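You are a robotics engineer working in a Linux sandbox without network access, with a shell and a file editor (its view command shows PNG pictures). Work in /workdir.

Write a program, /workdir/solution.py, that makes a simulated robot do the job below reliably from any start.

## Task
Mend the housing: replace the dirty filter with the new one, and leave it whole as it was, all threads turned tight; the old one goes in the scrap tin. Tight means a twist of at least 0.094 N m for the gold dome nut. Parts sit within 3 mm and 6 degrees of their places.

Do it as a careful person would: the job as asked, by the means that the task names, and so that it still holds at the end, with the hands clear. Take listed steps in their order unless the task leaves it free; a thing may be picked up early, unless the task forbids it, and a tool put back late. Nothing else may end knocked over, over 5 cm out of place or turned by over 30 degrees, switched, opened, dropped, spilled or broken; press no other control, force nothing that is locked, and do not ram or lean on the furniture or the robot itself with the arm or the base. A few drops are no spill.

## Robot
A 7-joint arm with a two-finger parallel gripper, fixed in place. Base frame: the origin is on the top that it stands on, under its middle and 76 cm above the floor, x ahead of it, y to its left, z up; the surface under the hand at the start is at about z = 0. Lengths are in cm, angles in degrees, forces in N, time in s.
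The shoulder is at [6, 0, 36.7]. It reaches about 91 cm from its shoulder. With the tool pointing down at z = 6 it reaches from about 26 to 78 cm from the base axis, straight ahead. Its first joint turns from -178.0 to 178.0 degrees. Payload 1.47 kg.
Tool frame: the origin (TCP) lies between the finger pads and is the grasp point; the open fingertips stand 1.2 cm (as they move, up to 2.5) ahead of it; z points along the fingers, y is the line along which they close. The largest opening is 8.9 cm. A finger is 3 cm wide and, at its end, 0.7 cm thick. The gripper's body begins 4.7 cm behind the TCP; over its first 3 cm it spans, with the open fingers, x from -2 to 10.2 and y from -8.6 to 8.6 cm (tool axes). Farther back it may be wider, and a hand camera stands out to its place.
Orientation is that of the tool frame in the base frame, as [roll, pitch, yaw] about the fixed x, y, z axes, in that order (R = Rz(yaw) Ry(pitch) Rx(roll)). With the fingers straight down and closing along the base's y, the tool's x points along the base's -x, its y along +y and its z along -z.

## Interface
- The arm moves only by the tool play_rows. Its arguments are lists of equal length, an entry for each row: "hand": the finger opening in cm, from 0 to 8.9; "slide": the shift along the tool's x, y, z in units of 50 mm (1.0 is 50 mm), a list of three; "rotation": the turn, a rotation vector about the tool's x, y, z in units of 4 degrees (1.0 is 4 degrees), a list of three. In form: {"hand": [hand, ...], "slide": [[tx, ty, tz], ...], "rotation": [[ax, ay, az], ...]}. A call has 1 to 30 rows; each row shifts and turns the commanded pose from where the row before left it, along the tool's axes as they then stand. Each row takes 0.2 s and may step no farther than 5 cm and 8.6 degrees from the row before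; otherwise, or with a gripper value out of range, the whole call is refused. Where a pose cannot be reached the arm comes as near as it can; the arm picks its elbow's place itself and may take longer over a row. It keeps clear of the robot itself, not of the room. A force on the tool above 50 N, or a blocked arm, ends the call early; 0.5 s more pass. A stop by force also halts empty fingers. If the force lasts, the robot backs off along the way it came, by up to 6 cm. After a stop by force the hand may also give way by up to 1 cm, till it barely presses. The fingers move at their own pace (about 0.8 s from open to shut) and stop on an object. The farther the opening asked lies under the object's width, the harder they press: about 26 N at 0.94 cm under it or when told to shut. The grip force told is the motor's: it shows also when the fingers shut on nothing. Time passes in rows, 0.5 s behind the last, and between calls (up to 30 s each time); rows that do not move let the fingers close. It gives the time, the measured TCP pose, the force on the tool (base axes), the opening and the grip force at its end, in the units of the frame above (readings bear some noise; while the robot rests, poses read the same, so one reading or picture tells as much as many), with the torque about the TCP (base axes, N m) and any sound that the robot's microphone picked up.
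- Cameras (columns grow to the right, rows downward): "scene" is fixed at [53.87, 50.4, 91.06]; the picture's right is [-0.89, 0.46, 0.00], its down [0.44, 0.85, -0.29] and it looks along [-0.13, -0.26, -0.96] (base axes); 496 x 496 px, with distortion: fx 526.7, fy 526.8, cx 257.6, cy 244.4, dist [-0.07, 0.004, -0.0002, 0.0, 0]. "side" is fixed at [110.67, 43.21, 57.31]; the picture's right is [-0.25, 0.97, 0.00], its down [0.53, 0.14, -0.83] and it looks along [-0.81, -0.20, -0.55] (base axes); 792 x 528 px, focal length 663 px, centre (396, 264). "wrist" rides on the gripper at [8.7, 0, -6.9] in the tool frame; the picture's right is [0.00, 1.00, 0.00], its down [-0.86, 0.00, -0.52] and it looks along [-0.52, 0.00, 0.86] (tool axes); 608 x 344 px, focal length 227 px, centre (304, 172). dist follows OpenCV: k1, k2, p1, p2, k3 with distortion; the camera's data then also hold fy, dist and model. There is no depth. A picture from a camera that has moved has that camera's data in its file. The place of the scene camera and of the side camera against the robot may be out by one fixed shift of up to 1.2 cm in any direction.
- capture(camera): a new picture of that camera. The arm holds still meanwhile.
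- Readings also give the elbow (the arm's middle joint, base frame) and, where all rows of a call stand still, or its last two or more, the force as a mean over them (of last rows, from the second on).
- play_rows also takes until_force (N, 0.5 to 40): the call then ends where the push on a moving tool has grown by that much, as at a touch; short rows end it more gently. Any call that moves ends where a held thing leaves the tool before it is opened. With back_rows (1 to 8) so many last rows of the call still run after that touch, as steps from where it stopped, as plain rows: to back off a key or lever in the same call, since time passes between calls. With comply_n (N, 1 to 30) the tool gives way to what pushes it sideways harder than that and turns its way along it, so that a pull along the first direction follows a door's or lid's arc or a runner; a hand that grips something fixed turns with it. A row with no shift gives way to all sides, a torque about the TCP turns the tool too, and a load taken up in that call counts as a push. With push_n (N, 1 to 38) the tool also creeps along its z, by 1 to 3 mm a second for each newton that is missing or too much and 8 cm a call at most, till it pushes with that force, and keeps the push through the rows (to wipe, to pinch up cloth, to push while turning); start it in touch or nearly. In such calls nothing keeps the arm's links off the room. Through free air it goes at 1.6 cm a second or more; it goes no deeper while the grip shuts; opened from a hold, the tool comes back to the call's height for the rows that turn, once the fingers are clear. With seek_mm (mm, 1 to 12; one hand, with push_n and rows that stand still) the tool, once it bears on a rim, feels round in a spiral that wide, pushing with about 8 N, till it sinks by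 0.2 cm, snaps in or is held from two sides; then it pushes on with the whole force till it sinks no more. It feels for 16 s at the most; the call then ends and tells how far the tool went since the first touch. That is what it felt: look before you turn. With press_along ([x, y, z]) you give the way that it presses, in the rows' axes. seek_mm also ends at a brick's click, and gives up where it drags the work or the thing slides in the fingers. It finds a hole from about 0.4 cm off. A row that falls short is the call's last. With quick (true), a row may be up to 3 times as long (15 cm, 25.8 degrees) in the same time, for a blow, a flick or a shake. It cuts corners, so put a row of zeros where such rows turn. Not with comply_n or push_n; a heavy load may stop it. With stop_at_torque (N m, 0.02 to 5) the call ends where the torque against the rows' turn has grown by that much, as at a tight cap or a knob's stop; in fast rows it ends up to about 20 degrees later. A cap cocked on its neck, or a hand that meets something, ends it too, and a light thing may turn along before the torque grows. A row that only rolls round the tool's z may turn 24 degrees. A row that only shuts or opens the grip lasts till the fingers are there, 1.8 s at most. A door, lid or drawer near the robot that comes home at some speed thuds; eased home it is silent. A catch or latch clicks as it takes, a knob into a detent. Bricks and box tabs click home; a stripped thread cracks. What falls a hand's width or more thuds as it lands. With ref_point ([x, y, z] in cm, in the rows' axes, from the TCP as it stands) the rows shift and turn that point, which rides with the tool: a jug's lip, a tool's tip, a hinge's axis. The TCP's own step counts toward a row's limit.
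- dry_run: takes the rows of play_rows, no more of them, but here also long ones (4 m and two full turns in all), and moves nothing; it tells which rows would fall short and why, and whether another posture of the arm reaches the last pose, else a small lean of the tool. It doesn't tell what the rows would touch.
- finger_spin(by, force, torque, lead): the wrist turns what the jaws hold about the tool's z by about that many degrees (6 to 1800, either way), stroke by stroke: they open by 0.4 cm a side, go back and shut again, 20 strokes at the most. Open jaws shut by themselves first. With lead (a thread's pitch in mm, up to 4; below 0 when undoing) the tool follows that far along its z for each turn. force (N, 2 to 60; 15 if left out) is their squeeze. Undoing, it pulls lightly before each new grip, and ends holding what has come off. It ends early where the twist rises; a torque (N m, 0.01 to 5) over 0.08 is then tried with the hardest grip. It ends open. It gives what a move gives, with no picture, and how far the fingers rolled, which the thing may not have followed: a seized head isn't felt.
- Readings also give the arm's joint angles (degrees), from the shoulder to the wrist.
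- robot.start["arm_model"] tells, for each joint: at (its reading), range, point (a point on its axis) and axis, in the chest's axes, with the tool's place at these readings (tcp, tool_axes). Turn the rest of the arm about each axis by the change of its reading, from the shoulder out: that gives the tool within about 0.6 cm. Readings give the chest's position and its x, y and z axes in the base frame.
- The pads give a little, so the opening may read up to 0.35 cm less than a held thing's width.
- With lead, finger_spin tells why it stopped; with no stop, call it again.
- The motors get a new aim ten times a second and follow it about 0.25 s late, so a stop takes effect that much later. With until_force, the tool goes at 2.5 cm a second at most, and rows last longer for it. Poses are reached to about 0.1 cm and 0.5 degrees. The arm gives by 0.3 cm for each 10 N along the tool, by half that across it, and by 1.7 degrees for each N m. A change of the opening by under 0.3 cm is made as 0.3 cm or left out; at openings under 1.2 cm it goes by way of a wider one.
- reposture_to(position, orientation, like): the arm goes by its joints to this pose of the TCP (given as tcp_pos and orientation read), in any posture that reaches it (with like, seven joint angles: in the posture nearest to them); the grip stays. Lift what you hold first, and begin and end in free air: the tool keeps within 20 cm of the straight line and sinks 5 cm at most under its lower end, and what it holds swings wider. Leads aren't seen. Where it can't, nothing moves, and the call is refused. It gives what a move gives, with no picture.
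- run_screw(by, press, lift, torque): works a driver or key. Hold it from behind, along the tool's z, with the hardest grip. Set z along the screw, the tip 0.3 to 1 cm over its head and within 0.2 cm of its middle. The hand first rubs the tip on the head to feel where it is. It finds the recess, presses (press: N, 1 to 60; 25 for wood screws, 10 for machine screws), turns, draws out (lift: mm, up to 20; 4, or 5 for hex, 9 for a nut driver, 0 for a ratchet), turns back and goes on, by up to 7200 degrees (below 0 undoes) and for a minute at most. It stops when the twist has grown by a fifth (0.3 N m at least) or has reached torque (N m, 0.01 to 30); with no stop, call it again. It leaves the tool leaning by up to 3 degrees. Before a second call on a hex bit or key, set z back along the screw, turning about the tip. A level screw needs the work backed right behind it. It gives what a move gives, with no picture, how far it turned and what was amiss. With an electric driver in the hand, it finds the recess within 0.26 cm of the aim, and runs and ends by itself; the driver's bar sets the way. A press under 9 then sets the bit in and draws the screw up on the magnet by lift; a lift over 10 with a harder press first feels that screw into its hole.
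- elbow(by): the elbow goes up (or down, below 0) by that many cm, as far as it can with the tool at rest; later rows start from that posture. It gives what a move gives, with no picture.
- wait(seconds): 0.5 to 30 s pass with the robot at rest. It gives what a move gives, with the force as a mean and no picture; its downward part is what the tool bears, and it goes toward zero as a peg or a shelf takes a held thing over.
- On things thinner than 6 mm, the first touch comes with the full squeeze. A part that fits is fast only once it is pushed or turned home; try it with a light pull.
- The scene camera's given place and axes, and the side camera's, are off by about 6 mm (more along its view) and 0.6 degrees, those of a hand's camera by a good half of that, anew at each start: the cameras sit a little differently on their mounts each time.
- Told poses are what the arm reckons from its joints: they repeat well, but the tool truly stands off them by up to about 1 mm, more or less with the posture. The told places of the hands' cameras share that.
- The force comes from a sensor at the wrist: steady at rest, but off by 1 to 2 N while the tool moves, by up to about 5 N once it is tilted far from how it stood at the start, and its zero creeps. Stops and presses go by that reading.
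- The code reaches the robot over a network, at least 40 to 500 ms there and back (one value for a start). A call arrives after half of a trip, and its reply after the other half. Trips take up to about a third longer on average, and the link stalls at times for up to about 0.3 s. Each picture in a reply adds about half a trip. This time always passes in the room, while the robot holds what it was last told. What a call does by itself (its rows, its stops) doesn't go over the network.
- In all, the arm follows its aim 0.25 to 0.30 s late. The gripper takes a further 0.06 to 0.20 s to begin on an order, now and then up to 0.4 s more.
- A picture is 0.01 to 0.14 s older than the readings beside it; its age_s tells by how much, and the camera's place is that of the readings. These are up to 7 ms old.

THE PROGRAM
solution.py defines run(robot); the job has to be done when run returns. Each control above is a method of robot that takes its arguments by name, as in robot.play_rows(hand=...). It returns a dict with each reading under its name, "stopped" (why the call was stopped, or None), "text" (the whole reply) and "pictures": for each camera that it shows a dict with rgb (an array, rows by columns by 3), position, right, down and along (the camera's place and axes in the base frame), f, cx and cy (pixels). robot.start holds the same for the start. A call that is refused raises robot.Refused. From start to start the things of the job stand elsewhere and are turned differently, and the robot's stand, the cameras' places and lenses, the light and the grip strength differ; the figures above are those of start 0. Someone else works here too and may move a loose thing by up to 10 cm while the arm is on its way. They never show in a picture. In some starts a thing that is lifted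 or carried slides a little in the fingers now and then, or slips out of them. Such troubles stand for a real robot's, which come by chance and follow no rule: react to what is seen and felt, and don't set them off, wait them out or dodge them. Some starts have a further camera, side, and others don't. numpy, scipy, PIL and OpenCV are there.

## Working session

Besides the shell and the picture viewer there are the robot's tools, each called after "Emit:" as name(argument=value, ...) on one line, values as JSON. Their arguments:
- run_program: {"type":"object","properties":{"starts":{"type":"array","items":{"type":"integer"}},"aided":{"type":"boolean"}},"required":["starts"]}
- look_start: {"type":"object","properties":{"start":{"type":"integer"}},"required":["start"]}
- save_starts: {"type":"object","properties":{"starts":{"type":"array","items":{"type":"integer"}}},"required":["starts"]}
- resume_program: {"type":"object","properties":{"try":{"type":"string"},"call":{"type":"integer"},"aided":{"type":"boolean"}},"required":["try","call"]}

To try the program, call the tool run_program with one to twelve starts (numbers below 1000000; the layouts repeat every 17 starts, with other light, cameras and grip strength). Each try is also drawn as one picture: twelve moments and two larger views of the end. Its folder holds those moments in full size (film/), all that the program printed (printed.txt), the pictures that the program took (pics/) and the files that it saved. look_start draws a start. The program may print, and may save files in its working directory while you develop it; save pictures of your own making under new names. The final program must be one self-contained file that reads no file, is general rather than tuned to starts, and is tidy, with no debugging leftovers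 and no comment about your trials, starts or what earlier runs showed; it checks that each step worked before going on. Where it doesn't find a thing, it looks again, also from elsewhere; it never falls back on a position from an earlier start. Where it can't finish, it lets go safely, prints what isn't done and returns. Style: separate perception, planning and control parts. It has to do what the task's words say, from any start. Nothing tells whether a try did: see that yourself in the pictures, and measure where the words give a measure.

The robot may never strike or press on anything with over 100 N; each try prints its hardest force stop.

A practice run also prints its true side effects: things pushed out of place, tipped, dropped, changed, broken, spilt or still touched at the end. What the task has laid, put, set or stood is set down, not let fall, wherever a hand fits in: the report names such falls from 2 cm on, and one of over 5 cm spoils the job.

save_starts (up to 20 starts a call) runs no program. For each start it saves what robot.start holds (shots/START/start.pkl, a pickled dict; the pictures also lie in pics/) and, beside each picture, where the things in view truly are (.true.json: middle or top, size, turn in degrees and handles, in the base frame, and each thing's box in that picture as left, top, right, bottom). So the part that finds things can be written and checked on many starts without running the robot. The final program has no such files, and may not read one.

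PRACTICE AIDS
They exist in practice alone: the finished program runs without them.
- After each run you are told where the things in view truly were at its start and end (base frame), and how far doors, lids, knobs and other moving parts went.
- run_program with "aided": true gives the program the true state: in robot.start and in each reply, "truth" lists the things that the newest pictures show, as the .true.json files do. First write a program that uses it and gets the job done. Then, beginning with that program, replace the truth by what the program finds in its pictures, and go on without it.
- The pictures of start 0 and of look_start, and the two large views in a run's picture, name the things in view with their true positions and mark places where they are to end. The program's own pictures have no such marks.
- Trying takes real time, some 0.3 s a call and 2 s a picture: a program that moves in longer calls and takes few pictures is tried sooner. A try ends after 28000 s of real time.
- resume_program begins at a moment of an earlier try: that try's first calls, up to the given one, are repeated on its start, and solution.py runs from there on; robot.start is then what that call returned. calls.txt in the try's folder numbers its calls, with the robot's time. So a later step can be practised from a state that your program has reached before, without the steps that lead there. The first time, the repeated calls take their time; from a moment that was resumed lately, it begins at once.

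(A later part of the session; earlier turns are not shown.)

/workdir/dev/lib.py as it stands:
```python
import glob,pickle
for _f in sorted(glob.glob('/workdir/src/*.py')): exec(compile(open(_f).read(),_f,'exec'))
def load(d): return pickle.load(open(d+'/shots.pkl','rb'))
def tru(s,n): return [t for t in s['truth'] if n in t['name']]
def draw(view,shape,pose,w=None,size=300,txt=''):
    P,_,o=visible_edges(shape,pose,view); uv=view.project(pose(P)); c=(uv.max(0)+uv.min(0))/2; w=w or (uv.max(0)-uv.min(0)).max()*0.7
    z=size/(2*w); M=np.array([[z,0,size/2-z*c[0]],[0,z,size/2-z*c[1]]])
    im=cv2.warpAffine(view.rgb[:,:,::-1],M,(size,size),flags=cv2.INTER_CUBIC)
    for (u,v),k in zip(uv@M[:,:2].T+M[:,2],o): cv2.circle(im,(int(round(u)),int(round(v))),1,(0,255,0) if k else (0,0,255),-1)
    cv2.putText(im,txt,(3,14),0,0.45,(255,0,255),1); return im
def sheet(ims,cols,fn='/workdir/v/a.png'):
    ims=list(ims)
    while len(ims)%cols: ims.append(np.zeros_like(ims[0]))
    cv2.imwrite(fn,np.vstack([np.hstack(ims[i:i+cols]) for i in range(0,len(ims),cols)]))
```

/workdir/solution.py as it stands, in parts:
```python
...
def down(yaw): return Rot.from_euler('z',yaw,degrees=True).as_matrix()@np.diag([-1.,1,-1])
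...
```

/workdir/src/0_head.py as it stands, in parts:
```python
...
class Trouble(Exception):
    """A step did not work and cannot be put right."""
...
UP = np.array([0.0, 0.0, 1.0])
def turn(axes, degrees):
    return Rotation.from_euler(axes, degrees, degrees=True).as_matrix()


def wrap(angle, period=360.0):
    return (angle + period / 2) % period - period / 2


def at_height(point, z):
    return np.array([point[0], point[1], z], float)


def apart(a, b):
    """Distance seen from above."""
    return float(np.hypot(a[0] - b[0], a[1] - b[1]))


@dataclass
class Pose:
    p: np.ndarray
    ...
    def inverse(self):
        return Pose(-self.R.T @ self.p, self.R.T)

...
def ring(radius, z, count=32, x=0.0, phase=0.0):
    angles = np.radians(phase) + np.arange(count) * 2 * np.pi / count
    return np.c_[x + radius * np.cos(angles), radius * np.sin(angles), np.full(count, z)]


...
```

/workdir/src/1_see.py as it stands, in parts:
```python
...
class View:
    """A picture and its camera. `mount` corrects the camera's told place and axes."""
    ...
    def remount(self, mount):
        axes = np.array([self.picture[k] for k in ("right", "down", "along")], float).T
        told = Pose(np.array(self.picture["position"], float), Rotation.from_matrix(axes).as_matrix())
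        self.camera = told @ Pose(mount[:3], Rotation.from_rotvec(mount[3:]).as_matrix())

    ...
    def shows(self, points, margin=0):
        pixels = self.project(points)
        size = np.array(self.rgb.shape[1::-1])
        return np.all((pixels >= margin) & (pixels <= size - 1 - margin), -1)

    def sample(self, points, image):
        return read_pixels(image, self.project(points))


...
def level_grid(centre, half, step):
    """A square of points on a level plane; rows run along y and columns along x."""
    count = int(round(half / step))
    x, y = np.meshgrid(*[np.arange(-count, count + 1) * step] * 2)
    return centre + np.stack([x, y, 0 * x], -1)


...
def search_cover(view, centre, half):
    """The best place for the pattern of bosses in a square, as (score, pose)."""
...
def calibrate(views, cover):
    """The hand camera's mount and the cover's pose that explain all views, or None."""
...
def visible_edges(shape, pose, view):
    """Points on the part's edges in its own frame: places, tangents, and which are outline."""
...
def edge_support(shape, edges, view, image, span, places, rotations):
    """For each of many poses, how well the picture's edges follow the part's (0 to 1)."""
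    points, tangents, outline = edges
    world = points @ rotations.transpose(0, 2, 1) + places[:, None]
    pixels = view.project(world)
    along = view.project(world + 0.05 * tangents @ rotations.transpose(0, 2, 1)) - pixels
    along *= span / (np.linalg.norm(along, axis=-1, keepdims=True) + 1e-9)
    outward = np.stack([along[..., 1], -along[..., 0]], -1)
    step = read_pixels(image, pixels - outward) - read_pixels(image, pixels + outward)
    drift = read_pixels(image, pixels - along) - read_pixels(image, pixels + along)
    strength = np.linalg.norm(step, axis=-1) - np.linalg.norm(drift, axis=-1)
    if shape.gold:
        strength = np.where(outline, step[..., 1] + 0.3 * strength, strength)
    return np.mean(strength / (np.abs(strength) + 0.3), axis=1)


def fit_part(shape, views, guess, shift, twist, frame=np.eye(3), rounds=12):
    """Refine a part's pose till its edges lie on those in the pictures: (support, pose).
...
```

```bash
cd /workdir; python3 - <<'E'
s=open('src/0_head.py').read()
a=s.index("@dataclass\nclass Shape")
s=s[:a]+'''def hand_axes(heading, pitch=0.0):
    """The tool pointing down, its camera toward `heading` and raised by `pitch`."""
    return turn("z", heading) @ np.diag([1.0, -1.0, -1.0]) @ turn("y", pitch)


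@dataclass
class Shape:
    """A part, with its origin in its middle and its z along its axis. It is gripped along y."""
    name: str
    solids: list          # the corner points of each convex piece
    circles: list         # (x, z, radius) of the round edges on its top
    footprint: list       # (x, radius) of discs that cover it from above
    colour: str
    height: float
    width: float          # between the fingers
    opening: float        # of the fingers that go round it
    hang: float           # of its middle under the TCP when it is held
    period: float         # the turn after which it can be gripped the same way; 0 if round


# The cover's frame has its origin on the bore's axis, level with the tops of the seven
# bolt bosses, and its x toward the big dome.
BOSSES = np.array([(-1.2, 4.83, 0), (-1.2, -4.83, 0), (5.79, 6.21, 0), (5.79, -6.21, 0),
                   (14.0, 5.52, 0), (14.0, -5.52, 0), (16.8, 0, 0)])
BOSS_HOLE, BOSS_RADIUS = 0.33, 0.65
STUDS = (-3.6, 3.6)
THREAD_PITCH = 0.125

# Heights in the cover's frame.
BENCH_Z, BOARD_Z, MAT_Z = -2.72, -1.52, -1.32
TIN_FLOOR_Z, TIN_RIM_Z = -1.12, 1.48
BORE_FLOOR_Z, CAP_SEAT_Z, NUT_SEAT_Z, CAP_TOP_Z, STUD_TOP_Z = 0.28, 3.08, 4.68, 4.73, 5.58
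HOUSING_TOP_Z = 6.3

# The cover as upright cylinders: (x, radius, top).
COVER_BULK = [(-3.6, 0.9, HOUSING_TOP_Z), (3.6, 0.9, HOUSING_TOP_Z), (0.0, 2.7, CAP_TOP_Z),
              (10.5, 5.4, 4.0), (0.0, 5.2, 0.6), (5.0, 6.4, 0.6), (10.5, 7.0, 0.6)]
TIN_RADIUS = 6.8

NUT = Shape(
    "nut",
    [np.vstack([ring(0.73, -0.8, 6, phase=30), ring(0.73, 0.05, 6, phase=30)]
               + [ring(0.61 * np.cos(a), 0.18 + 0.61 * np.sin(a), 16)
                  for a in np.radians([0, 22, 44, 66, 85])])],
    [], [(0, 0.8)], "gold", height=1.6, width=1.3, opening=2.8, hang=1.95, period=60)
CAP = Shape(
    "cap",
    [np.vstack([ring(2.58, -0.8, 48), ring(2.58, 0.58, 48), ring(2.44, 0.85, 48)])]
    + [np.vstack([ring(0.89, -0.8, 24, x), ring(0.89, 0.79, 24, x)]) for x in STUDS],
    [(x, 0.79, r) for x in STUDS for r in (0.445, 0.89)], [(0, 2.6), (-3.6, 0.9), (3.6, 0.9)],
    "grey", height=1.6, width=5.2, opening=7.0, hang=1.7, period=180)
NEW_FILTER, OLD_FILTER = (
    Shape(name, [np.vstack([ring(1.87, -2.0, 48), ring(1.87, 2.0, 48)])],
          [(0, 2.0, 1.87), (0, 2.02, 0.84)], [(0, 1.9)],
          colour, height=4.0, width=3.8, opening=5.5, hang=3.4, period=0)
    for name, colour in (("new filter", "gold"), ("dirty filter", "dark")))

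'''
open('src/0_head.py','w').write(s)
s=open('src/1_see.py').read()
s=s.replace("if shape.gold:",'if shape.colour == "gold":')
s+='''
def has_colour(shape, rgb):
    red, green, blue = np.moveaxis(np.asarray(rgb, np.float32) + 2, -1, 0)
    if shape.colour == "gold":
        return (blue < 0.62 * green) & (green > 0.6 * red)
    if shape.colour == "grey":
        return (blue > 0.8 * red) & (green > 65)
    return (green < 75) & (red < 1.7 * green) & (red > green)


def resting_ways(shape):
    """(rotation, height of the middle) for the ways the part can rest on a level top."""
    yaws = np.arange(0, shape.period or 1, 15)
    ways = [(turn("z", yaw), shape.height / 2) for yaw in yaws]
    if shape is not CAP:
        ways += [(turn("yz", [90, yaw]), shape.width / 2) for yaw in range(0, 360, 20)]
    return ways


def search_part(shape, view, centre, half, keep=6):
    """The likeliest poses of a part that rests in a level square round `centre`."""
    step = 0.15 if shape is NUT else 0.3
    smooth = cv2.GaussianBlur(view.rgb, (0, 0), 1.0)
    image = cv2.GaussianBlur(view.colour, (0, 0), 1.4)
    found = []
    for R, height in resting_ways(shape):
        grid = level_grid(centre + height * UP, half, step)
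        share = has_colour(shape, view.sample(grid, smooth)).astype(np.float32)
        share = cv2.blur(share, (int(0.7 * shape.width / step) | 1,) * 2)
        places = grid[(share > 0.6) & view.shows(grid, 5)]
        tiles = np.unique(np.floor(places[:, :2] / 8), axis=0, return_inverse=True)[1].ravel()
        for tile in np.unique(tiles):
            batch = places[tiles == tile]
            edges = [e[::2] for e in visible_edges(shape, Pose(batch.mean(0), R), view)]
            support = edge_support(shape, edges, view, image, 2.0, batch, R[None])
            found.append((support.max(), Pose(batch[support.argmax()], R)))
    chosen = []
    for _, pose in sorted(found, key=lambda entry: -entry[0]):
        if len(chosen) < keep and not any(
                apart(pose.p, other.p) < shape.width and pose.R[:, 2] @ other.R[:, 2] > 0.5
                for other in chosen):
            chosen.append(pose)
    return chosen


# ---- The board and the tin, by their colours -----------------------------------------

def largest_patch(mask, grid):
    """The outline, seen from above, of the biggest patch of a mask over a grid, or None."""
    mask = cv2.morphologyEx(mask.astype(np.uint8), cv2.MORPH_OPEN, np.ones((3, 3)))
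    count, labels, stats, _ = cv2.connectedComponentsWithStats(mask)
    if count < 2:
        return None
    points = grid[labels == 1 + stats[1:, cv2.CC_STAT_AREA].argmax()]
    return cv2.convexHull(points[:, :2].astype(np.float32))


def find_tin(view, centre, half):
    """The middle of the red tin's rim, or None. `centre` is level with the rim."""
    grid = level_grid(centre, half, 0.15)
    red, green, _ = np.moveaxis(view.sample(grid, view.rgb).astype(np.float32), -1, 0)
    outline = largest_patch((red > 1.7 * green + 8) & view.shows(grid), grid)
    if outline is None:
        return None
    middle, sides, _ = cv2.minAreaRect(outline)
    return at_height(middle, centre[2]) if 8 < min(sides) and max(sides) < 14 else None


def find_board(view, cover):
    """The outline of the wooden board that the cover lies on, or None."""
    grid = level_grid(cover([4, 0, BOARD_Z]), 36, 0.25)
    rgb = view.sample(grid, cv2.GaussianBlur(view.rgb, (0, 0), 1.0)).astype(np.float32) + 2
    warmth = np.log(rgb[..., 0] / rgb[..., 2])
    wooden = (warmth > 0.3) & (rgb[..., 1] > 0.65 * rgb[..., 0]) & view.shows(grid)
    near = wooden & (np.linalg.norm(grid - cover([4, 0, BOARD_Z]), axis=-1) < 14)
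    if near.sum() < 200:
        return None
    wooden &= warmth > np.median(warmth[near]) - 0.11
    wooden &= rgb[..., 1] > 0.68 * np.median(rgb[near][:, 1])
    return largest_patch(wooden, grid)

'''
open('src/1_see.py','w').write(s)
E
cat > dev/t5.py <<'E'
exec(open('/workdir/dev/lib.py').read())
import glob,time
ims=[]
for d in sorted(glob.glob('runs/01[35]_start*')):
    S=load(d); v=View(S[0]['pictures']['wrist']); sc,c=search_cover(v,np.array([45,15,2.7]),30)
    b=find_board(v,c); tin=find_tin(v,c([6,0,TIN_RIM_Z]),35); t=time.time()
    f=search_part(NEW_FILTER,v,c([0,0,BOARD_Z]),30); F=sorted([fit_part(NEW_FILTER,[v],g,(.3,.3,0),(0,0,10*(g.tilt>45))) for g in f],key=lambda e:-e[0])
    print(d[5:],(b.min(0)[0]-c.p[:2]).round(1),(b.max(0)[0]-c.p[:2]).round(1),(tin-c.p).round(1),[(round(s,2),round(p.tilt)) for s,p in F],(F[0][1].p-tru(S[0],'new')[0]['centre']).round(1),round(time.time()-t,1))
E
python3 dev/t5.py
```

```text
013_start0 [-22.2 -10.5] [28.  12.2] [22.6  4.9  1.5] [(0.53, 0), (0.43, 90), (0.31, 90), (0.31, 90), (0.28, 90)] [ 0.4 -0.3 -0. ] 0.4
013_start1 [-22.8 -10.5] [28.  12.5] [22.7  5.1  1.5] [(0.52, 0), (0.5, 90), (0.35, 90), (0.35, 90), (0.31, 90)] [ 0.1  0.1 -0. ] 0.4
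013_start10 [-22. -10.] [25.  12.2] [22.6  5.1  1.5] [(0.57, 0), (0.48, 90), (0.37, 90), (0.37, 90), (0.3, 90)] [ 0.6 -0.7 -0. ] 0.4
013_start12 [-22.8 -10.5] [28.3 12.8] [22.9  5.   1.5] [(0.54, 0), (0.53, 90), (0.33, 90), (0.33, 90), (0.32, 90)] [-0.4  0.4 -0. ] 0.5
013_start2 [-23.  -10.5] [28.2 12.5] [22.8  5.   1.5] [(0.55, 0), (0.47, 90), (0.33, 90), (0.33, 90), (0.29, 90)] [-0.3  0.2 -0. ] 0.5
013_start3 [-23.  -10.8] [28.5 12.5] [22.9  5.   1.5] [(0.57, 90), (0.51, 0), (0.39, 90), (0.39, 90), (0.35, 90)] [-0.3  0.2 -0.1] 0.4
013_start5 [-22.5 -10.5] [28.  12.5] [22.7  5.1  1.5] [(0.54, 90), (0.53, 0), (0.41, 90), (0.41, 90), (0.31, 90)] [-0.4 -0.2 -0.1] 0.4
013_start7 [-23.3 -13. ] [28.5 12.8] [22.8  5.2  1.5] [(0.56, 90), (0.55, 0), (0.38, 90), (0.38, 90), (0.32, 90)] [-0.7 -0.  -0.1] 0.4
015_start18 [-22.7 -10.8] [28.2 12.8] [22.7  5.1  1.5] [(0.55, 0), (0.51, 90), (0.35, 90), (0.35, 90), (0.31, 90)] [ 0.3 -0.2 -0. ] 0.4
015_start19 [-22.5 -10.5] [28.  12.5] [22.5  5.1  1.5] [(0.56, 0), (0.47, 90), (0.36, 90), (0.36, 90), (0.29, 90)] [-0.3  0.5 -0. ] 0.4
015_start23 [-22.8 -10.7] [27.8 12.2] [22.6  5.1  1.5] [(0.59, 90), (0.57, 0), (0.37, 90), (0.33, 90), (0.33, 90)] [-0.4 -0.8 -0.1] 0.4
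015_start25 [-23.  -10.5] [28.3 12.7] [22.9  5.2  1.5] [(0.56, 90), (0.53, 0), (0.35, 90), (0.35, 90), (0.35, 90)] [-0.8 -0.6 -0.1] 0.4
015_start26 [-22.2 -10.5] [28.  12.5] [22.6  5.   1.5] [(0.53, 0), (0.53, 90), (0.38, 90), (0.38, 90), (0.33, 90)] [ 0.3  0.4 -0. ] 0.4
015_start28 [-22.5 -10.5] [28.  12.8] [22.7  5.   1.5] [(0.54, 0), (0.46, 90), (0.33, 90), (0.33, 90), (0.28, 90)] [ 0.2  0.2 -0. ] 0.4
```

```bash
cd /workdir; cat > src/2_plan.py <<'E'

# ======================================================================================
# Planning
# ======================================================================================

SHOULDER = np.array([6.0, 0.0])
HALF_STROKE = 120          # of the last joint, either side of its middle
FINGER_REACH = 2.6


@dataclass(eq=False)
class Part:
    """A loose thing of the job, and where it was last seen or put."""
    shape: Shape
    pose: Pose = None
    mounted: bool = False


@dataclass
class Workplace:
    cover: Pose = None
    board: np.ndarray = None
    tin: np.ndarray = None
    parts: list = field(default_factory=list)

    def level(self, z):
        return self.cover.p[2] + z

    def seat(self, shape, x=0.0):
        """The pose of a part in its place on the housing."""
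        foot = {"nut": NUT_SEAT_Z, "cap": CAP_SEAT_Z}.get(shape.name, BORE_FLOOR_Z)
        return self.cover @ Pose(np.array([x, 0, foot + shape.height / 2]))

    def obstacles(self, leave_out=None):
        """What stands about, as upright cylinders (middle of the top, radius)."""
        things = [(self.cover([x, 0, top]), radius) for x, radius, top in COVER_BULK]
        things.append((self.tin, TIN_RADIUS))
        for part in self.parts:
            if part is not leave_out and part.pose is not None and not part.mounted:
                things += [(part.pose([x, 0, 0]) + part.shape.height / 2 * UP, radius)
                           for x, radius in part.shape.footprint]
        return things

    def inside_board(self, point):
        return cv2.pointPolygonTest(self.board, (float(point[0]), float(point[1])), True)


def bearing(point):
    return float(np.degrees(np.arctan2(*(point[:2] - SHOULDER)[::-1])))


def hand_boxes(opening):
    """The gripper in the tool frame: (least x, most x, half width, most z)."""
    half = opening / 2
    return [(-1.5, 1.5, half + 1.1, FINGER_REACH), (-1.7, 1.7, half + 2.6, 0.0),
            (-2.0, 2.0, half + 4.2, -2.0), (-2.5, 10.5, 8.6, -4.7)]


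def hand_clearance(tcp, heading, opening, obstacles):
    """The least sideways gap between the hand, pointing down, and the obstacles."""
    R, gap = turn("z", heading), np.inf
    for top, radius in obstacles:
        x, y, _ = (top - tcp) @ R
        for x0, x1, half, depth in hand_boxes(opening):
            if tcp[2] - depth < top[2] + 0.4:
                gap = min(gap, np.hypot(max(x0 - x, x - x1, 0), max(abs(y) - half, 0)) - radius)
    return gap


def grasp_cost(place, tcp, heading, opening, obstacles):
    """Low where the hand is clear of things, stays over the board and its wrist is at ease."""
    corners = Pose(tcp, turn("z", heading))([(x, y, 0) for x in (-2.5, 11) for y in (-8.6, 8.6)])
    overhang = sum(max(0.0, -place.inside_board(corner)) for corner in corners)
    strain = max(0.0, abs(wrap(heading - bearing(tcp))) - HALF_STROKE)
    gap = hand_clearance(tcp, heading, opening, obstacles)
    return 20 * max(0.0, 1.5 - gap) + overhang + 0.5 * strain


def plan_grasp(place, part):
    """The heading at which to take an upright part."""
    shape, tcp = part.shape, part.pose.p + part.shape.hang * UP
    if shape is CAP and part.mounted:
        return place.cover.yaw
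    headings = part.pose.yaw + np.arange(0, 360, shape.period or 15)
    obstacles = place.obstacles(part)
    costs = [grasp_cost(place, tcp, h, shape.opening, obstacles) for h in headings]
    if shape is CAP:
        costs[1] += 15       # so that it goes back the way round it came off
    return float(headings[np.argmin(costs)])


def plan_parking(place, part, source):
    """A pose on the bare board, near `source`, at which a part can be set down."""
    shape, obstacles, best = part.shape, place.obstacles(part), (np.inf, None)
    edge = 4.0 if shape is NUT else 1.5
    grid = level_grid(np.array([0, 0, BOARD_Z + shape.height / 2]), 30, 1.5).reshape(-1, 3)
    for point in place.cover(grid):
        if place.inside_board(point) < edge or apart(point, source) > best[0]:
            continue
        for heading in place.cover.yaw + np.arange(0, 360, 30):
            pose = Pose(point, turn("z", heading))
            discs = [(pose([x, 0, 0]), radius) for x, radius in shape.footprint]
            if any(place.inside_board(c) < r + edge or apart(c, top) < r + radius + 3.0
                   for c, r in discs for top, radius in obstacles):
                continue
            cost = apart(point, source) + grasp_cost(
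                place, point + shape.hang * UP, heading, shape.opening, obstacles)
            if cost < best[0]:
                best = (cost, pose)
    if best[1] is None:
        raise Trouble(f"there is no room on the board for the {shape.name}")
    return best[1]


def travel_height(place, shape=None):
    """The TCP's height at which the fingers, and a part in them, pass over everything."""
    below = shape.hang + shape.height / 2 if shape else FINGER_REACH
    return place.level(HOUSING_TOP_Z) + below + 1.3


def plan_delivery(shape, held, goal, heading):
    """(TCP, heading, pitch) that bring a held part, `held` in the tool frame, to `goal`."""
    axis = held.R[:, 2]
    pitch = float(np.degrees(np.arctan2(axis[0], -axis[2])))
    pitch = pitch if abs(pitch) > 2.5 else 0.0
    if shape is CAP:
        heading += wrap(goal.yaw - Pose(goal.p, hand_axes(heading, pitch) @ held.R).yaw, 180)
    return goal.p - hand_axes(heading, pitch) @ held.p, heading, pitch

E
cat > src/3_arm.py <<'E'

# ======================================================================================
# Control: the arm
# ======================================================================================

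class Lost(Exception):
    """A part is not, or no longer, in the hand or where it was expected."""


class Arm:
    """Moves the tool by point, heading and pitch, and keeps track of the commanded pose."""

    def __init__(self, robot):
        self.robot = robot
        self.reading = robot.start
        self.opening = min(8.9, robot.start["width"])
        self.load = None            # the shape between the fingers
        self.adopt_reading()

    # ---- Readings

    @property
    def tool(self):
        return Pose(np.array(self.reading["tcp_pos"], float), turn("xyz", self.reading["orientation"]))

    @property
    def width(self):
        return self.reading["width"]

    @property
    def push(self):
        """The upward force on the tool."""
        return self.reading["wrist_force"][2]

    def twist(self, samples=1):
        """The mean torque against a clockwise turn."""
        values = []
        for _ in range(samples):
            self.wait(0.5)
            values.append(self.reading["ft_torque"][2])
        return float(np.mean(values))

    def adopt_reading(self):
        self.aim = self.tool
        self.heading = self.unwrapped(self.measured_heading(), self.aim.p)
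        self.pitch = float(np.degrees(np.arcsin(self.aim.R[2, 0])))

    def measured_heading(self):
        closing = self.tool.R[:, 1]
        return float(np.degrees(np.arctan2(closing[0], -closing[1])))

    def unwrapped(self, heading, point):
        """The same heading, counted so that the last joint reaches it within its range."""
        return bearing(point) + wrap(heading - bearing(point))

    # ---- Moves

    def wait(self, seconds):
        self.reading = self.robot.wait(seconds=seconds)

    def play(self, rows, **stops):
        """Play (opening, slide, rotation) rows; True if the call was stopped."""
        for first in range(0, len(rows), 30):
            hand, slide, rotation = zip(*rows[first:first + 30])
            self.reading = self.robot.play_rows(
                hand=[float(h) for h in hand],
                slide=(np.array(slide, float) / 5).tolist(),
                rotation=(np.array(rotation, float) / 4).tolist(), **stops)
            if self.reading["stopped"] or "out of reach" in self.reading["text"]:
                return True
        return False

    def move(self, point=None, heading=None, pitch=None, step=3.0, touch=None):
        """Go in a straight line. With `touch`, stop at that force and tell whether it came."""
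        start = self.aim.p
        point = start if point is None else np.array(point, float)
        heading = self.heading if heading is None else self.unwrapped(heading, point)
        pitch = self.pitch if pitch is None else pitch
        swing = abs(heading - self.heading) + abs(pitch - self.pitch)
        count = int(max(1, np.ceil(np.linalg.norm(point - start) / step), np.ceil(swing / 7.0)))
        rows, R = [], self.aim.R
        for share in np.arange(1, count + 1) / count:
            onward = hand_axes(self.heading + share * (heading - self.heading),
                               self.pitch + share * (pitch - self.pitch))
            rows.append((self.opening, R.T @ (point - start) / count,
                         Rotation.from_matrix(R.T @ onward).as_rotvec(degrees=True)))
            R = onward
        stopped = self.play(rows, **({"until_force": touch} if touch else {}))
        self.aim, self.heading, self.pitch = Pose(point, R), heading, pitch
        if stopped and touch and not swing:
            line = (point - start) / np.linalg.norm(point - start)
            self.aim.p = start + line * ((self.tool.p - start) @ line)
        elif stopped or np.linalg.norm(self.tool.p - point) > 1.0:
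            self.adopt_reading()
            self.check_load()
            raise Trouble(f"the arm fell short ({self.reading['stopped'] or 'out of reach'})")
        self.check_load()
        return stopped

    def settle(self, point, heading=None, pitch=None):
        """Go to a pose in free air and correct what the arm misses it by."""
        self.move(point, heading, pitch)
        for _ in range(2):
            miss = self.tool.p - point
            turned = Rotation.from_matrix(self.aim.R.T @ self.tool.R).magnitude()
            if np.linalg.norm(miss) < 0.09 and np.degrees(turned) < 0.8:
                return
            self.aim = Pose(self.aim.p + 0.7 * miss, self.tool.R)
            self.move(point + 0.4 * UP)
            self.move(point)

    def rise(self, z, step=3.0):
        if z > self.aim.p[2]:
            self.move(at_height(self.aim.p, z), step=step)

    def lower(self, z, touch=3.0, step=0.25):
        """Go straight down to `z`; True if something was touched on the way."""
        return self.move(at_height(self.aim.p, z), step=step, touch=touch)

    def travel(self, point, heading, pitch=0.0):
        """Go up to the point's height if need be, across, and down to it."""
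        self.rise(point[2])
        self.move(at_height(point, self.aim.p[2]), heading, pitch)
        self.settle(point)

    def roll(self, angle, step=24.0, **stops):
        """Turn about the tool's axis, anticlockwise from above; True if it was stopped."""
        count = int(np.ceil(abs(angle) / step - 1e-6))
        if count == 0:
            return False
        stopped = self.play([(self.opening, (0, 0, 0), (0, 0, -angle / count))] * count, **stops)
        if stopped:
            middle = self.heading + angle / 2
            angle = middle + wrap(self.measured_heading() - middle) - self.heading
        self.aim.R = self.aim.R @ turn("z", -angle)
        self.heading += angle
        return stopped

    # ---- Fingers

    def set_fingers(self, opening):
        self.opening, self.load = opening, None
        self.play([(opening, (0, 0, 0), (0, 0, 0))] * 3)

    def grip(self, shape):
        """Close the fingers hard; True if something of the part's width is between them."""
        self.set_fingers(max(0.0, shape.width - 1.3))
        if -0.35 < self.width - shape.width < 0.3:
            self.load = shape
        return self.load is not None

    def check_load(self):
        if self.load and self.width < self.load.width - 0.5:
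            shape, self.load = self.load, None
            raise Lost(f"the {shape.name} slipped out of the fingers")

    # ---- Posture

    def square_up(self):
        """Bring the arm into one upright plane, where the last joint can turn both ways alike."""
        model, aim = self.robot.start["arm_model"], self.aim
        chest = np.array(self.reading["chest position"])

        def misses(angles):
            tool = Pose(np.array(model["tcp"], float), np.array(model["tool_axes"], float).T)
            for i in reversed(range(7)):
                R = Rotation.from_rotvec(np.array(model["axis"][i]) * (angles[i] - model["at"][i]),
                                         degrees=True).as_matrix()
                tool = Pose(model["point"][i] - R @ model["point"][i], R) @ tool
            return np.r_[tool.p + chest - aim.p, 0.1 * angles[2],
                         20 * Rotation.from_matrix(tool.R.T @ aim.R).as_rotvec()]

        like = least_squares(misses, [bearing(aim.p), 0, 0, 140, 0, 35, bearing(aim.p) - self.heading]).x
        try:
            self.reading = self.robot.reposture_to(
                position=aim.p.tolist(), like=like.tolist(),
                orientation=Rotation.from_matrix(aim.R).as_euler("xyz", degrees=True).tolist())
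        except self.robot.Refused:
            return False
        self.adopt_reading()
        return True

E
cat > src/4_job.py <<'E'

# ======================================================================================
# Control: the job
# ======================================================================================

OVERVIEW_Z = 36.0
TIGHT = 0.094
ATTEMPTS = 5
SURE_SUPPORT = 0.36

# (x, y, z in the cover's frame, heading, pitch) of the views that calibrate the hand camera.
CALIBRATION_VIEWS = [(-4, 2, 23, 90, 0), (4, 2, 12.5, 90, 20), (4, 4, 12.5, 90, -18),
                     (4, 0, 12.5, 0, -18), (2, 0, 10.5, 0, 0), (3, 0, 12.5, -90, 0)]


class Job:
    def __init__(self, robot):
        self.robot = robot
        self.arm = Arm(robot)
        self.mount = np.zeros(6)
        self.nuts = [Part(NUT, mounted=True) for _ in STUDS]
        self.cap = Part(CAP, mounted=True)
        self.old = Part(OLD_FILTER, mounted=True)
        self.new = Part(NEW_FILTER)
        self.place = Workplace(parts=[*self.nuts, self.cap, self.old, self.new])

    def steps(self):
        return [("find the housing, the new filter and the tin", self.survey),
                ("take off the first nut", lambda: self.take_off_nut(0)),
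                ("take off the second nut", lambda: self.take_off_nut(1)),
                ("take off the cap", self.take_off_cap),
                ("put the dirty filter in the tin", self.scrap_old_filter),
                ("put in the new filter", self.fit_new_filter),
                ("put on the cap", self.fit_cap),
                ("put on the second nut, tight", lambda: self.fit_nut(1)),
                ("put on the first nut, tight", lambda: self.fit_nut(0)),
                ("see that the housing is whole", self.inspect)]

    # ---- Looking

    def look(self):
        return View(self.robot.capture(camera="wrist")["pictures"]["wrist"], self.mount)

    def look_at(self, point, heading, height):
        """A view from `height` with `point` a little ahead of the fingers."""
        ahead = turn("z", heading) @ [8.7 - 0.3 * (height + 6.9 - point[2]), 0, 0]
        self.arm.travel(at_height(point - ahead, height), heading)
        return self.look()

    def survey(self):
        arm, place = self.arm, self.place
        views = self.find_cover()
        for _ in range(3):
            for x, y, z, heading, pitch in CALIBRATION_VIEWS:
                arm.move(place.cover([x, y, z]), place.cover.yaw + heading, pitch)
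                views.append(self.look())
            result = calibrate(views, place.cover)
            if result:
                break
            views = self.find_cover()
        else:
            raise Trouble("the hand camera could not be calibrated")
        self.mount, place.cover = result
        self.feel_cap_top()
        for view in views:
            view.remount(self.mount)
        self.map_bench(views[:2])
        self.discover(self.new, place.cover([-8, 0, 0]), 25, views[:3])

    def find_cover(self):
        """Find the cover in the fixed cameras, or else by looking round, then see it from above."""
        arm, bench = self.arm, np.array([45.0, 0.0, -BENCH_Z])
        pictures = self.robot.start["pictures"] if self.place.cover is None else \
            self.robot.capture(camera="scene")["pictures"]
        hints = sorted((search_cover(View(p), bench, 50) for p in pictures.values()), key=lambda h: -h[0])
        stations = [(pose([6, 2, 0]), pose.yaw + 90) for score, pose in hints if score > 0.3]
        stations += [(np.array([45.0, y, 0]), heading) for heading in (0, 90) for y in (0, 25, -25)]
        for point, heading in stations:
            arm.travel(at_height(point, OVERVIEW_Z), heading)
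            if abs(arm.reading["joint angles"][2]) > 20:
                arm.square_up()
            view = self.look()
            score, cover = search_cover(view, at_height(point, bench[2]), 30)
            if score > 0.5:
                self.place.cover = cover
                if apart(cover([6, 2, 0]), point) > 6:
                    arm.travel(at_height(cover([6, 2, 0]), OVERVIEW_Z), cover.yaw + 90)
                    view = self.look()
                return [view]
        raise Trouble("the housing is nowhere to be seen")

    def feel_cap_top(self):
        """Touch the cap with shut fingers, which fixes all heights."""
        arm, place = self.arm, self.place
        expected = place.level(CAP_TOP_Z) + 2.46
        arm.travel(at_height(place.cover.p, expected + 3), place.cover.yaw + 90)
        arm.set_fingers(0.0)
        arm.move(at_height(place.cover.p, expected + 0.6))
        rest = arm.push
        if not arm.lower(expected - 0.7, step=0.1):
            raise Trouble("the cap is not where the pictures show it")
        self.felt = arm.tool.p[2] - expected
        self.felt_force = arm.push - rest
        arm.rise(expected + 3)

    def map_bench(self, views):
        place = self.place
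        boards = [board for view in views if (board := find_board(view, place.cover)) is not None]
        tins = [tin for view in views
                if (tin := find_tin(view, place.cover([6, 0, TIN_RIM_Z]), 40)) is not None]
        if not boards or not tins:
            raise Trouble("the board or the scrap tin is not to be seen")
        place.board, place.tin = max(boards, key=cv2.contourArea), tins[0]

    def update_cover(self, view=None):
        """Follow the cover, which lies loose, in a new view; returns the view."""
        view = view or self.look()
        cover = track_cover(view, self.place.cover)
        if cover is None:
            raise Lost("the cover is not where it was")
        self.place.cover = cover
        return view

    def discover(self, part, near, half, views=None):
        """Search for a part in views from different sides."""
        place, shape = self.place, part.shape
        floor = at_height(near, place.level(BOARD_Z))
        if views is None:
            views = [self.look_at(floor, place.cover.yaw + heading, 24) for heading in (90, 0)]
        fits = [fit_part(shape, views, guess, (0.5, 0.5, 0.6), (0, 0, 10))
                for view in views[:2] for guess in search_part(shape, view, floor, half, 3)]
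        support, pose = max(fits, key=lambda fit: fit[0], default=(0, None))
        if support < SURE_SUPPORT:
            raise Trouble(f"the {shape.name} is not to be seen")
        if abs(pose.p[2] - shape.height / 2 - floor[2]) < 0.5:
            pose = fit_part(shape, views, Pose(at_height(pose.p, floor[2] + shape.height / 2), pose.R),
                            (0.3, 0.3, 0), (0, 0, 5))[1]
        part.pose, part.mounted = pose, False

    def see(self, shape, pose, view=None):
        """The pose of a part that rests about at `pose`."""
        support, pose = fit_part(shape, [view or self.look()], pose, (0.3, 0.3, 0),
                                 (0, 0, {"nut": 15, "cap": 4}.get(shape.name, 0)))
        if support < SURE_SUPPORT:
            raise Lost(f"the {shape.name} is not where it was")
        return pose

    def see_held(self, shape, view):
        """The pose in the tool frame of the part between the fingers."""
        tool = self.arm.tool
        shift, twist = {"nut": ((0.2, 0, 0), (0, 0, 0)),
                        "cap": ((0.2, 0, 0.15), (0, 3, 5))}.get(shape.name, ((0.2, 0, 0.2), (0, 5, 0)))
        support, pose = fit_part(shape, [view], tool @ self.held, shift, twist, tool.R)
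        self.held = tool.inverse() @ pose
        return self.held

    # ---- Taking and putting

    def take(self, part):
        """Look at an upright part, grip it and lift it to the travelling height."""
        arm, place, shape = self.arm, self.place, part.shape
        heading = plan_grasp(place, part)
        arm.rise(travel_height(place))
        arm.set_fingers(shape.opening)
        arm.travel(at_height(part.pose.p, travel_height(place) + 1), heading)
        if part.mounted:
            view = self.update_cover()
            part.pose = place.seat(shape)
        else:
            part.pose = self.see(shape, part.pose)
            arm.settle(part.pose.p + (shape.hang + 4) * UP, heading)
            part.pose = self.see(shape, part.pose)
        heading += wrap(part.pose.yaw - heading, shape.period) if shape.period else 0
        tcp = part.pose.p + shape.hang * UP
        arm.settle(tcp + 2.5 * UP, heading)
        if arm.lower(tcp[2], touch=5, step=0.5) and arm.aim.p[2] > tcp[2] + 0.3:
            raise Lost(f"the fingers met something over the {shape.name}")
        if not arm.grip(shape):
            raise Lost(f"the fingers did not close on the {shape.name}")
        self.note_grasp(part)
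        part.mounted = False
        arm.rise(tcp[2] + 3, step=0.75)
        arm.rise(travel_height(place, shape))

    def note_grasp(self, part):
        """The fingers centre a part between them and leave it as it is otherwise."""
        self.held = self.arm.tool.inverse() @ part.pose
        self.held.p[1] = 0.0
        if part.shape is not CAP:
            self.held.R = hand_axes(0)

    def bring(self, part, goal, heading):
        """Carry the held part over `goal` and see how it sits in the fingers; returns the view."""
        self.arm.travel(at_height(goal.p, travel_height(self.place, part.shape)), heading)
        view = self.look()
        self.see_held(part.shape, view)
        return view

    def set_down(self, part, goal, heading, above=1.0):
        """Lower the held part till it bears; returns how far over `goal` it then is."""
        arm = self.arm
        tcp, heading, pitch = plan_delivery(part.shape, self.held, goal, heading)
        arm.move(at_height(tcp, arm.aim.p[2]), heading, pitch)
        arm.settle(tcp + above * UP)
        arm.lower(tcp[2] - 0.8)
        return arm.tool.p[2] - tcp[2]

    def let_go(self, part, goal):
        arm = self.arm
        pose = arm.tool @ self.held
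        part.pose = Pose(at_height(pose.p, goal.p[2]), turn("z", pose.yaw))
        arm.set_fingers(part.shape.opening)
        arm.rise(arm.aim.p[2] + 3, step=1.0)
        arm.rise(travel_height(self.place))

    def park(self, part):
        goal = plan_parking(self.place, part, self.arm.aim.p)
        self.bring(part, goal, goal.yaw)
        if abs(self.set_down(part, goal, goal.yaw)) > 0.6:
            raise Trouble(f"the {part.shape.name} did not come down on the board")
        self.let_go(part, goal)

    # ---- The nuts

    def nut_tcp(self, index):
        return self.place.seat(NUT, STUDS[index]).p + NUT.hang * UP

    def grip_flats(self):
        """Grip the nut under the hand; on its corners, turn by half a side and try again."""
        arm = self.arm
        for _ in range(3):
            if not arm.grip(NUT):
                raise Lost("the fingers did not close on the nut")
            if arm.width < NUT.width + 0.09:
                return
            arm.set_fingers(NUT.opening)
            arm.roll(-25 * np.sign(arm.heading - bearing(arm.aim.p)))
        raise Trouble("the nut cannot be gripped by its flats")

    def held_by_thread(self, slack):
        """Pull lightly on the gripped nut. `slack` is the upward force with open fingers."""
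        arm, z = self.arm, self.arm.aim.p[2]
        for lift in (0.25, 0.4, 0.55, 0.7):
            arm.move(at_height(arm.aim.p, z + lift))
            if slack - arm.push > 2.0:
                arm.move(at_height(arm.aim.p, z))
                return True
        return False

    def swing_back(self, index, angle, z):
        """With open fingers, turn back and centre on the stud again."""
        arm = self.arm
        arm.set_fingers(NUT.opening)
        arm.roll(angle / 2)
        self.update_cover()
        arm.roll(angle / 2)
        arm.move(at_height(self.nut_tcp(index), z))

    def take_off_nut(self, index):
        arm, place, nut = self.arm, self.place, self.nuts[index]
        arm.rise(travel_height(place))
        arm.set_fingers(NUT.opening)
        arm.travel(at_height(self.nut_tcp(index), travel_height(place) + 1), place.cover.yaw)
        view = self.update_cover()
        nut.pose = self.see(NUT, place.seat(NUT, STUDS[index]), view)
        tcp = self.nut_tcp(index)
        first = bearing(tcp) - HALF_STROKE
        arm.settle(tcp + 2 * UP, first + wrap(nut.pose.yaw - first, 60))
        if arm.lower(tcp[2], touch=4, step=0.4) and arm.aim.p[2] > tcp[2] + 0.3:
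            raise Trouble("the fingers met something over the nut")
        z = tcp[2]
        for _ in range(20):
            slack = arm.push
            self.grip_flats()
            stroke = 60 * round((bearing(tcp) + HALF_STROKE - arm.heading) / 60)
            arm.roll(stroke)
            z += THREAD_PITCH * stroke / 360
            if not self.held_by_thread(slack):
                break
            self.swing_back(index, -2 * HALF_STROKE, z)
        else:
            raise Trouble("the nut does not come off")
        self.held = Pose(np.array([0, 0, NUT.hang]), hand_axes(0))
        nut.mounted = False
        self.park(nut)

    def fit_nut(self, index):
        arm, place, nut = self.arm, self.place, self.nuts[index]
        self.take(nut)
        self.update_cover(self.bring(nut, place.seat(NUT, STUDS[index]), place.cover.yaw + 90))
        goal = place.cover @ Pose(np.array([STUDS[index], 0, STUD_TOP_Z + 0.6]))
        slack = arm.push
        self.set_down(nut, goal, bearing(goal.p) + HALF_STROKE)
        arm.roll(-2 * HALF_STROKE, step=12)
        if not self.held_by_thread(slack):
            raise Trouble("the nut did not catch the thread")
        nut.mounted = True
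        z = arm.aim.p[2]
        for _ in range(20):
            z = max(z - 0.2, self.nut_tcp(index)[2])
            self.swing_back(index, 2 * HALF_STROKE, z)
            idle = arm.twist(3)
            self.grip_flats()
            if self.run_down(idle, bearing(goal.p) - HALF_STROKE):
                break
        else:
            raise Trouble("the nut does not come to its seat")
        self.tighten(idle)
        nut.pose = place.seat(NUT, STUDS[index])
        arm.rise(travel_height(place))

    def run_down(self, idle, last):
        """Turn the gripped nut on by up to a stroke; True if it has come to its seat."""
        arm = self.arm
        end = arm.heading - 60 * round((arm.heading - last) / 60)
        while arm.heading > end + 1:
            stopped = arm.roll(end - arm.heading, step=12, stop_at_torque=0.05)
            if arm.twist(3) - idle > 0.035:
                return True
            if not stopped:
                break
        return False

    def tighten(self, idle):
        arm = self.arm
        for _ in range(20):
            print("  tighten", round(arm.heading, 1), round(arm.twist(4) - idle, 3), arm.width)
            if arm.width > 1.40:
                break
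            arm.roll(-2)
        arm.set_fingers(NUT.opening)

    # ---- The cap and the filters

    def take_off_cap(self):
        self.cap.pose = self.place.seat(CAP)
        self.take(self.cap)
        self.park(self.cap)

    def scrap_old_filter(self):
        place, old = self.place, self.old
        old.pose = place.seat(OLD_FILTER)
        self.take(old)
        heading = place.cover.yaw
        view = self.bring(old, Pose(place.tin), heading)
        tin = find_tin(view, place.tin, 16)
        if tin is None:
            raise Trouble("the tin is not where it was")
        place.tin = tin
        goal = Pose(at_height(tin, place.level(TIN_FLOOR_Z) + OLD_FILTER.height / 2))
        if abs(self.set_down(old, goal, heading, above=3.2)) > 0.8:
            raise Trouble("the dirty filter did not come down in the tin")
        self.let_go(old, goal)

    def fit_new_filter(self):
        place, new = self.place, self.new
        self.take(new)
        self.update_cover(self.bring(new, place.seat(NEW_FILTER), place.cover.yaw + 90))
        if abs(self.set_down(new, place.seat(NEW_FILTER), self.arm.heading, above=3.4)) > 0.5:
            raise Trouble("the new filter did not go into the bore")
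        self.let_go(new, place.seat(NEW_FILTER))
        new.mounted = True

    def fit_cap(self):
        place, cap = self.place, self.cap
        self.take(cap)
        self.update_cover(self.bring(cap, place.seat(CAP), place.cover.yaw))
        if abs(self.set_down(cap, place.seat(CAP), self.arm.heading, above=3.0)) > 0.4:
            raise Trouble("the cap did not go over the studs")
        self.let_go(cap, place.seat(CAP))
        cap.mounted = True

    def inspect(self):
        view = self.look_at(self.place.cover.p, self.place.cover.yaw + 90, 20)
        self.update_cover(view)
        for x in STUDS:
            self.see(NUT, self.place.seat(NUT, x), view)


def run(robot):
    job = Job(robot)
    steps = job.steps()
    for index, (name, step) in enumerate(steps):
        try:
            step()
        except (Trouble, Lost, robot.Refused) as reason:
            print(f"Stopped: {reason}. Not done: " + "; ".join(name for name, _ in steps[index:]) + ".")
            return
    print("Done.")
E
cat > dev/wrap.py <<'E'


# ---- development logger ----
import pickle as _pk, inspect as _in, traceback as _tb
_LOG = open('log.txt', 'w'); _SH = []
def _say(*a): print(*a, file=_LOG, flush=True)
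def _who(): return '>'.join(f.function for f in _in.stack(0)[2:9][::-1] if f.function not in ('<lambda>', 'run', '_run0', 'play', '<module>', 'g','call'))[-44:]
class _R:
    def __init__(s, r): s.r = r; s.start = r.start; s.Refused = r.Refused; s.n = 0; s.last = r.start
    def __getattr__(s, k):
        def call(**kw):
            rep = getattr(s.r, k)(**kw); s.n += 1
            if k == 'capture':
                rep['tcp'] = s.last; rep['tag'] = _who(); rep['mount'] = _JOB[0].mount.copy(); _SH.append(rep)
                _say(s.n, 'PIC', len(_SH) - 1, _who(), ' ; '.join(f"{t['name'].split()[-1] if 'filter' not in t['name'][-6:] else t['name'][:3]} {t['centre']} y{t['yaw']:.0f} t{t['tilt']}" for t in rep.get('truth') or [] if any(n in t['name'] for n in ('nut', 'cap', 'new', 'dirty', 'side cover'))))
            else:
                s.last = rep
                ex = ' | '.join(l for l in rep['text'].split('\n') if l.split(':')[0] not in ('t','tcp_pos','orientation','wrist_force','ft_torque','width','grasp_force','joint angles','elbow','chest position','chest axes','mean force'))
                _say(s.n, k[:4], _who(), rep['t'], rep['tcp_pos'], rep['orientation'], 'F', rep['wrist_force'], 'T', rep['ft_torque'][2], 'w', rep['width'], 'J', [round(j) for j in rep['joint angles']], ex[:200])
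            return rep
        return call
_JOB = []
_init0 = Job.__init__
def _init(s, r): _init0(s, r); _JOB.append(s)
Job.__init__ = _init
_fit0 = fit_part
def fit_part(shape, views, guess, *a, **k):
    r = _fit0(shape, views, guess, *a, **k); _say('   fit', shape.name, len(views), round(r[0], 2), r[1].p.round(2), 'y', round(r[1].yaw, 1), 't', round(r[1].tilt, 1), 'from', guess.p.round(2)); return r
_tc0 = track_cover
def track_cover(*a, **k):
    r = _tc0(*a, **k); _say('   cover', r and (r.p.round(2), round(r.yaw, 2))); return r
_run0 = run
def run(robot):
    try: _run0(_R(robot))
    except Exception: print(_tb.format_exc())
    _pk.dump(_SH, open('shots.pkl', 'wb')); j = _JOB[0]; _say('mount', j.mount.round(3), 'felt', getattr(j, 'felt', 0), getattr(j, 'felt_force', 0))
E
cat > dev/mk.sh <<'E'
cd /workdir; if [ "$1" = final ]; then cat src/*.py > solution.py; else cat src/*.py dev/wrap.py > solution.py; fi; python3 -m py_compile solution.py && wc -l solution.py
E
sh dev/mk.sh; python3 -c "
import pickle; s=pickle.load(open('/workdir/shots/0/start.pkl','rb')); print(s.keys()); print(s['chest position']); print(s['arm_model'])"
```

```text
1171 solution.py
dict_keys(['stopped', 'text', 't', 'tcp_pos', 'orientation', 'wrist_force', 'ft_torque', 'width', 'grasp_force', 'joint angles', 'elbow', 'chest position', 'chest axes', 'pictures', 'arm_model'])
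[-0.0, 0.01, 36.69]
{'at': [78.57, -34.22, -71.23, 133.07, -36.32, 64.28, -151.46], 'range': [[-175.0, 175.0], [-116.0, 118.0], [-175.0, 175.0], [-3.0, 181.0], [-175.0, 175.0], [-95.0, 178.0], [-175.0, 175.0]], 'point': [[6.0, 0.0, 0.0], [6.0, 0.0, 0.0], [2.74, -16.15, 24.23], [7.89, -15.77, 25.18], [39.59, -3.77, 16.01], [39.59, -3.77, 16.01], [46.29, -0.15, 6.32]], 'axis': [[0.0, 0.0, 1.0], [-0.9802, 0.1981, 0.0], [-0.1114, -0.5512, 0.8269], [-0.1603, 0.8312, 0.5324], [0.7925, 0.4299, -0.4325], [-0.4776, 0.8786, -0.0019], [0.0023, -0.0009, -1.0]], 'slides': [False, False, False, False, False, False, False], 'tcp': [46.32, -0.17, -8.66], 'tool_axes': [[-1.0, 0.0002, -0.0023], [0.0002, 1.0, -0.0009], [0.0023, -0.0009, -1.0]]}
```

Emit:
run_program(starts=[101,102,103,104], aided=true)

```text
start 101: the program ran to its end; ended at 69 s after 38 calls; force stops 0; side effects: none; picture: runs/017_start101/film.png
truly, at the start (base frame, cm): new filter middle [27.9, 22.5, 3.2], turned 45.0 degrees; filter housing cap middle [41.2, 19.0, 6.6], turned 180.0 degrees; gold dome nut middle [44.8, 19.0, 8.2], turned 180.0 degrees; gold dome nut middle [37.6, 19.0, 8.2], turned 180.0 degrees; scrap top [64.3, 24.0, 1.6], turned 180.0 degrees; filter leaflet middle [44.0, -4.0, 13.3], turned 180.0 degrees; engine side cover middle [47.4, 19.0, 4.9], turned 180.0 degrees; filter parts board middle [44.0, 20.0, 0.7], turned 180.0 degrees; main bearing ring middle [47.6, -28.2, 12.6], turned to 0.0 degrees (shut 0.0, open 360.0); scrap tin middle [64.3, 24.0, 2.7], turned 180.0 degrees; crankshaft middle [47.6, -28.2, 12.3], turned 180.0 degrees; connecting rod middle [43.9, -29.1, 9.1], turned to 0.0 degrees (shut 0.0, open 360.0)
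truly, at the end (base frame, cm): new filter middle [27.9, 22.5, 3.2], turned 45.0 degrees; filter housing cap middle [41.2, 18.9, 6.6], turned -180.0 degrees; gold dome nut middle [44.8, 18.9, 8.2], turned -180.0 degrees; gold dome nut middle [37.6, 18.8, 8.3], turned 63.0 degrees; scrap top [64.3, 24.0, 1.6], turned 180.0 degrees; filter parts board middle [44.0, 20.0, 0.7], turned 180.0 degrees; engine side cover middle [47.4, 18.9, 4.9], turned -180.0 degrees; filter leaflet middle [44.0, -4.0, 13.3], turned 180.0 degrees; scrap tin middle [64.3, 24.0, 2.7], turned 180.0 degrees
truly, parts that move: main bearing ring turns from 0 (shut) to 360 (open) degrees: 0 at the start, 0 to 0 on the way, 0 at the end; connecting rod turns from 0 (shut) to 360 (open) degrees: 0 at the start, 0 to 0 on the way, 0 at the end
Stopped: the cover is not where it was. Not done: take off the first nut; take off the second nut; take off the cap; put the dirty filter in the tin; put in the new filter; put on the cap; put on the second nut, tight; put on the first nut, tight; see that the housing is whole.

start 102: the program ran to its end; ended at 62 s after 39 calls; force stops 0; side effects: none; picture: runs/017_start102/film.png
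truly, at the start (base frame, cm): new filter middle [28.4, 26.1, 3.2], turned -165.0 degrees; filter housing cap middle [41.2, 19.0, 6.6], turned 180.0 degrees; gold dome nut middle [44.8, 19.0, 8.2], turned -180.0 degrees; gold dome nut middle [37.6, 19.0, 8.2], turned -180.0 degrees; scrap top [64.3, 24.0, 1.6], turned 180.0 degrees; filter parts board middle [44.0, 20.0, 0.7], turned 180.0 degrees; engine side cover middle [47.4, 19.0, 4.9], turned -180.0 degrees
truly, at the end (base frame, cm): new filter middle [28.4, 26.1, 3.2], turned -165.0 degrees; filter housing cap middle [41.1, 19.0, 6.6], turned 180.0 degrees; gold dome nut middle [44.7, 19.0, 8.2], turned 180.0 degrees; gold dome nut middle [37.5, 19.0, 8.3], turned 65.0 degrees; scrap top [64.3, 24.0, 1.6], turned 180.0 degrees; filter parts board middle [44.0, 20.0, 0.7], turned 180.0 degrees; engine side cover middle [47.4, 19.0, 4.9], turned 180.0 degrees; filter leaflet middle [44.0, -4.0, 13.3], turned -180.0 degrees; scrap tin middle [64.3, 24.0, 2.7], turned 180.0 degrees
Stopped: the cover is not where it was. Not done: take off the first nut; take off the second nut; take off the cap; put the dirty filter in the tin; put in the new filter; put on the cap; put on the second nut, tight; put on the first nut, tight; see that the housing is whole.

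start 103: the program ran to its end; ended at 66 s after 37 calls; force stops 0; side effects: none; picture: runs/017_start103/film.png
truly, at the start (base frame, cm): new filter middle [28.2, 21.6, 3.2], turned -158.0 degrees; filter housing cap middle [41.2, 19.0, 6.6], turned 180.0 degrees; gold dome nut middle [44.8, 19.0, 8.2], turned 180.0 degrees; gold dome nut middle [37.6, 19.0, 8.2], turned 180.0 degrees; scrap top [64.3, 24.0, 1.6], turned 180.0 degrees; filter parts board middle [44.0, 20.0, 0.7], turned 180.0 degrees; engine side cover middle [47.4, 19.0, 4.9], turned 180.0 degrees
truly, at the end (base frame, cm): new filter middle [28.2, 21.6, 3.2], turned -158.0 degrees; filter housing cap middle [41.2, 19.1, 6.6], turned 180.0 degrees; gold dome nut middle [44.8, 19.1, 8.2], turned 180.0 degrees; gold dome nut middle [37.6, 19.1, 8.3], turned 61.0 degrees; scrap top [64.3, 24.0, 1.6], turned 180.0 degrees; filter parts board middle [44.0, 20.0, 0.7], turned 180.0 degrees; engine side cover middle [47.4, 19.0, 4.9], turned 180.0 degrees; filter leaflet middle [44.0, -4.0, 13.3], turned 180.0 degrees; scrap tin middle [64.3, 24.0, 2.7], turned 180.0 degrees
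Stopped: the cover is not where it was. Not done: take off the first nut; take off the second nut; take off the cap; put the dirty filter in the tin; put in the new filter; put on the cap; put on the second nut, tight; put on the first nut, tight; see that the housing is whole.

start 104: the program ran to its end; ended at 64 s after 40 calls; force stops 0; side effects: none; picture: runs/017_start104/film.png
truly, at the start (base frame, cm): new filter middle [30.3, 24.8, 3.2], turned -52.0 degrees; filter housing cap middle [41.2, 19.0, 6.6], turned 180.0 degrees; gold dome nut middle [44.8, 19.0, 8.2], turned 180.0 degrees; gold dome nut middle [37.6, 19.0, 8.2], turned 180.0 degrees; scrap top [64.3, 24.0, 1.6], turned 180.0 degrees; engine side cover middle [47.4, 19.0, 4.9], turned 180.0 degrees; filter parts board middle [44.0, 20.0, 0.7], turned 180.0 degrees
truly, at the end (base frame, cm): new filter middle [30.3, 24.8, 3.2], turned -52.0 degrees; filter housing cap middle [41.2, 18.9, 6.6], turned -180.0 degrees; gold dome nut middle [44.8, 18.9, 8.2], turned -180.0 degrees; gold dome nut middle [37.6, 18.8, 8.3], turned 64.0 degrees; scrap top [64.3, 24.0, 1.6], turned 180.0 degrees; filter parts board middle [44.0, 20.0, 0.7], turned 180.0 degrees; engine side cover middle [47.4, 18.9, 4.9], turned -180.0 degrees; filter leaflet middle [44.7, -3.4, 13.3], turned 179.0 degrees; scrap tin middle [64.3, 24.0, 2.7], turned 180.0 degrees
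Stopped: the cover is not where it was. Not done: take off the first nut; take off the second nut; take off the cap; put the dirty filter in the tin; put in the new filter; put on the cap; put on the second nut, tight; put on the first nut, tight; see that the housing is whole.
```

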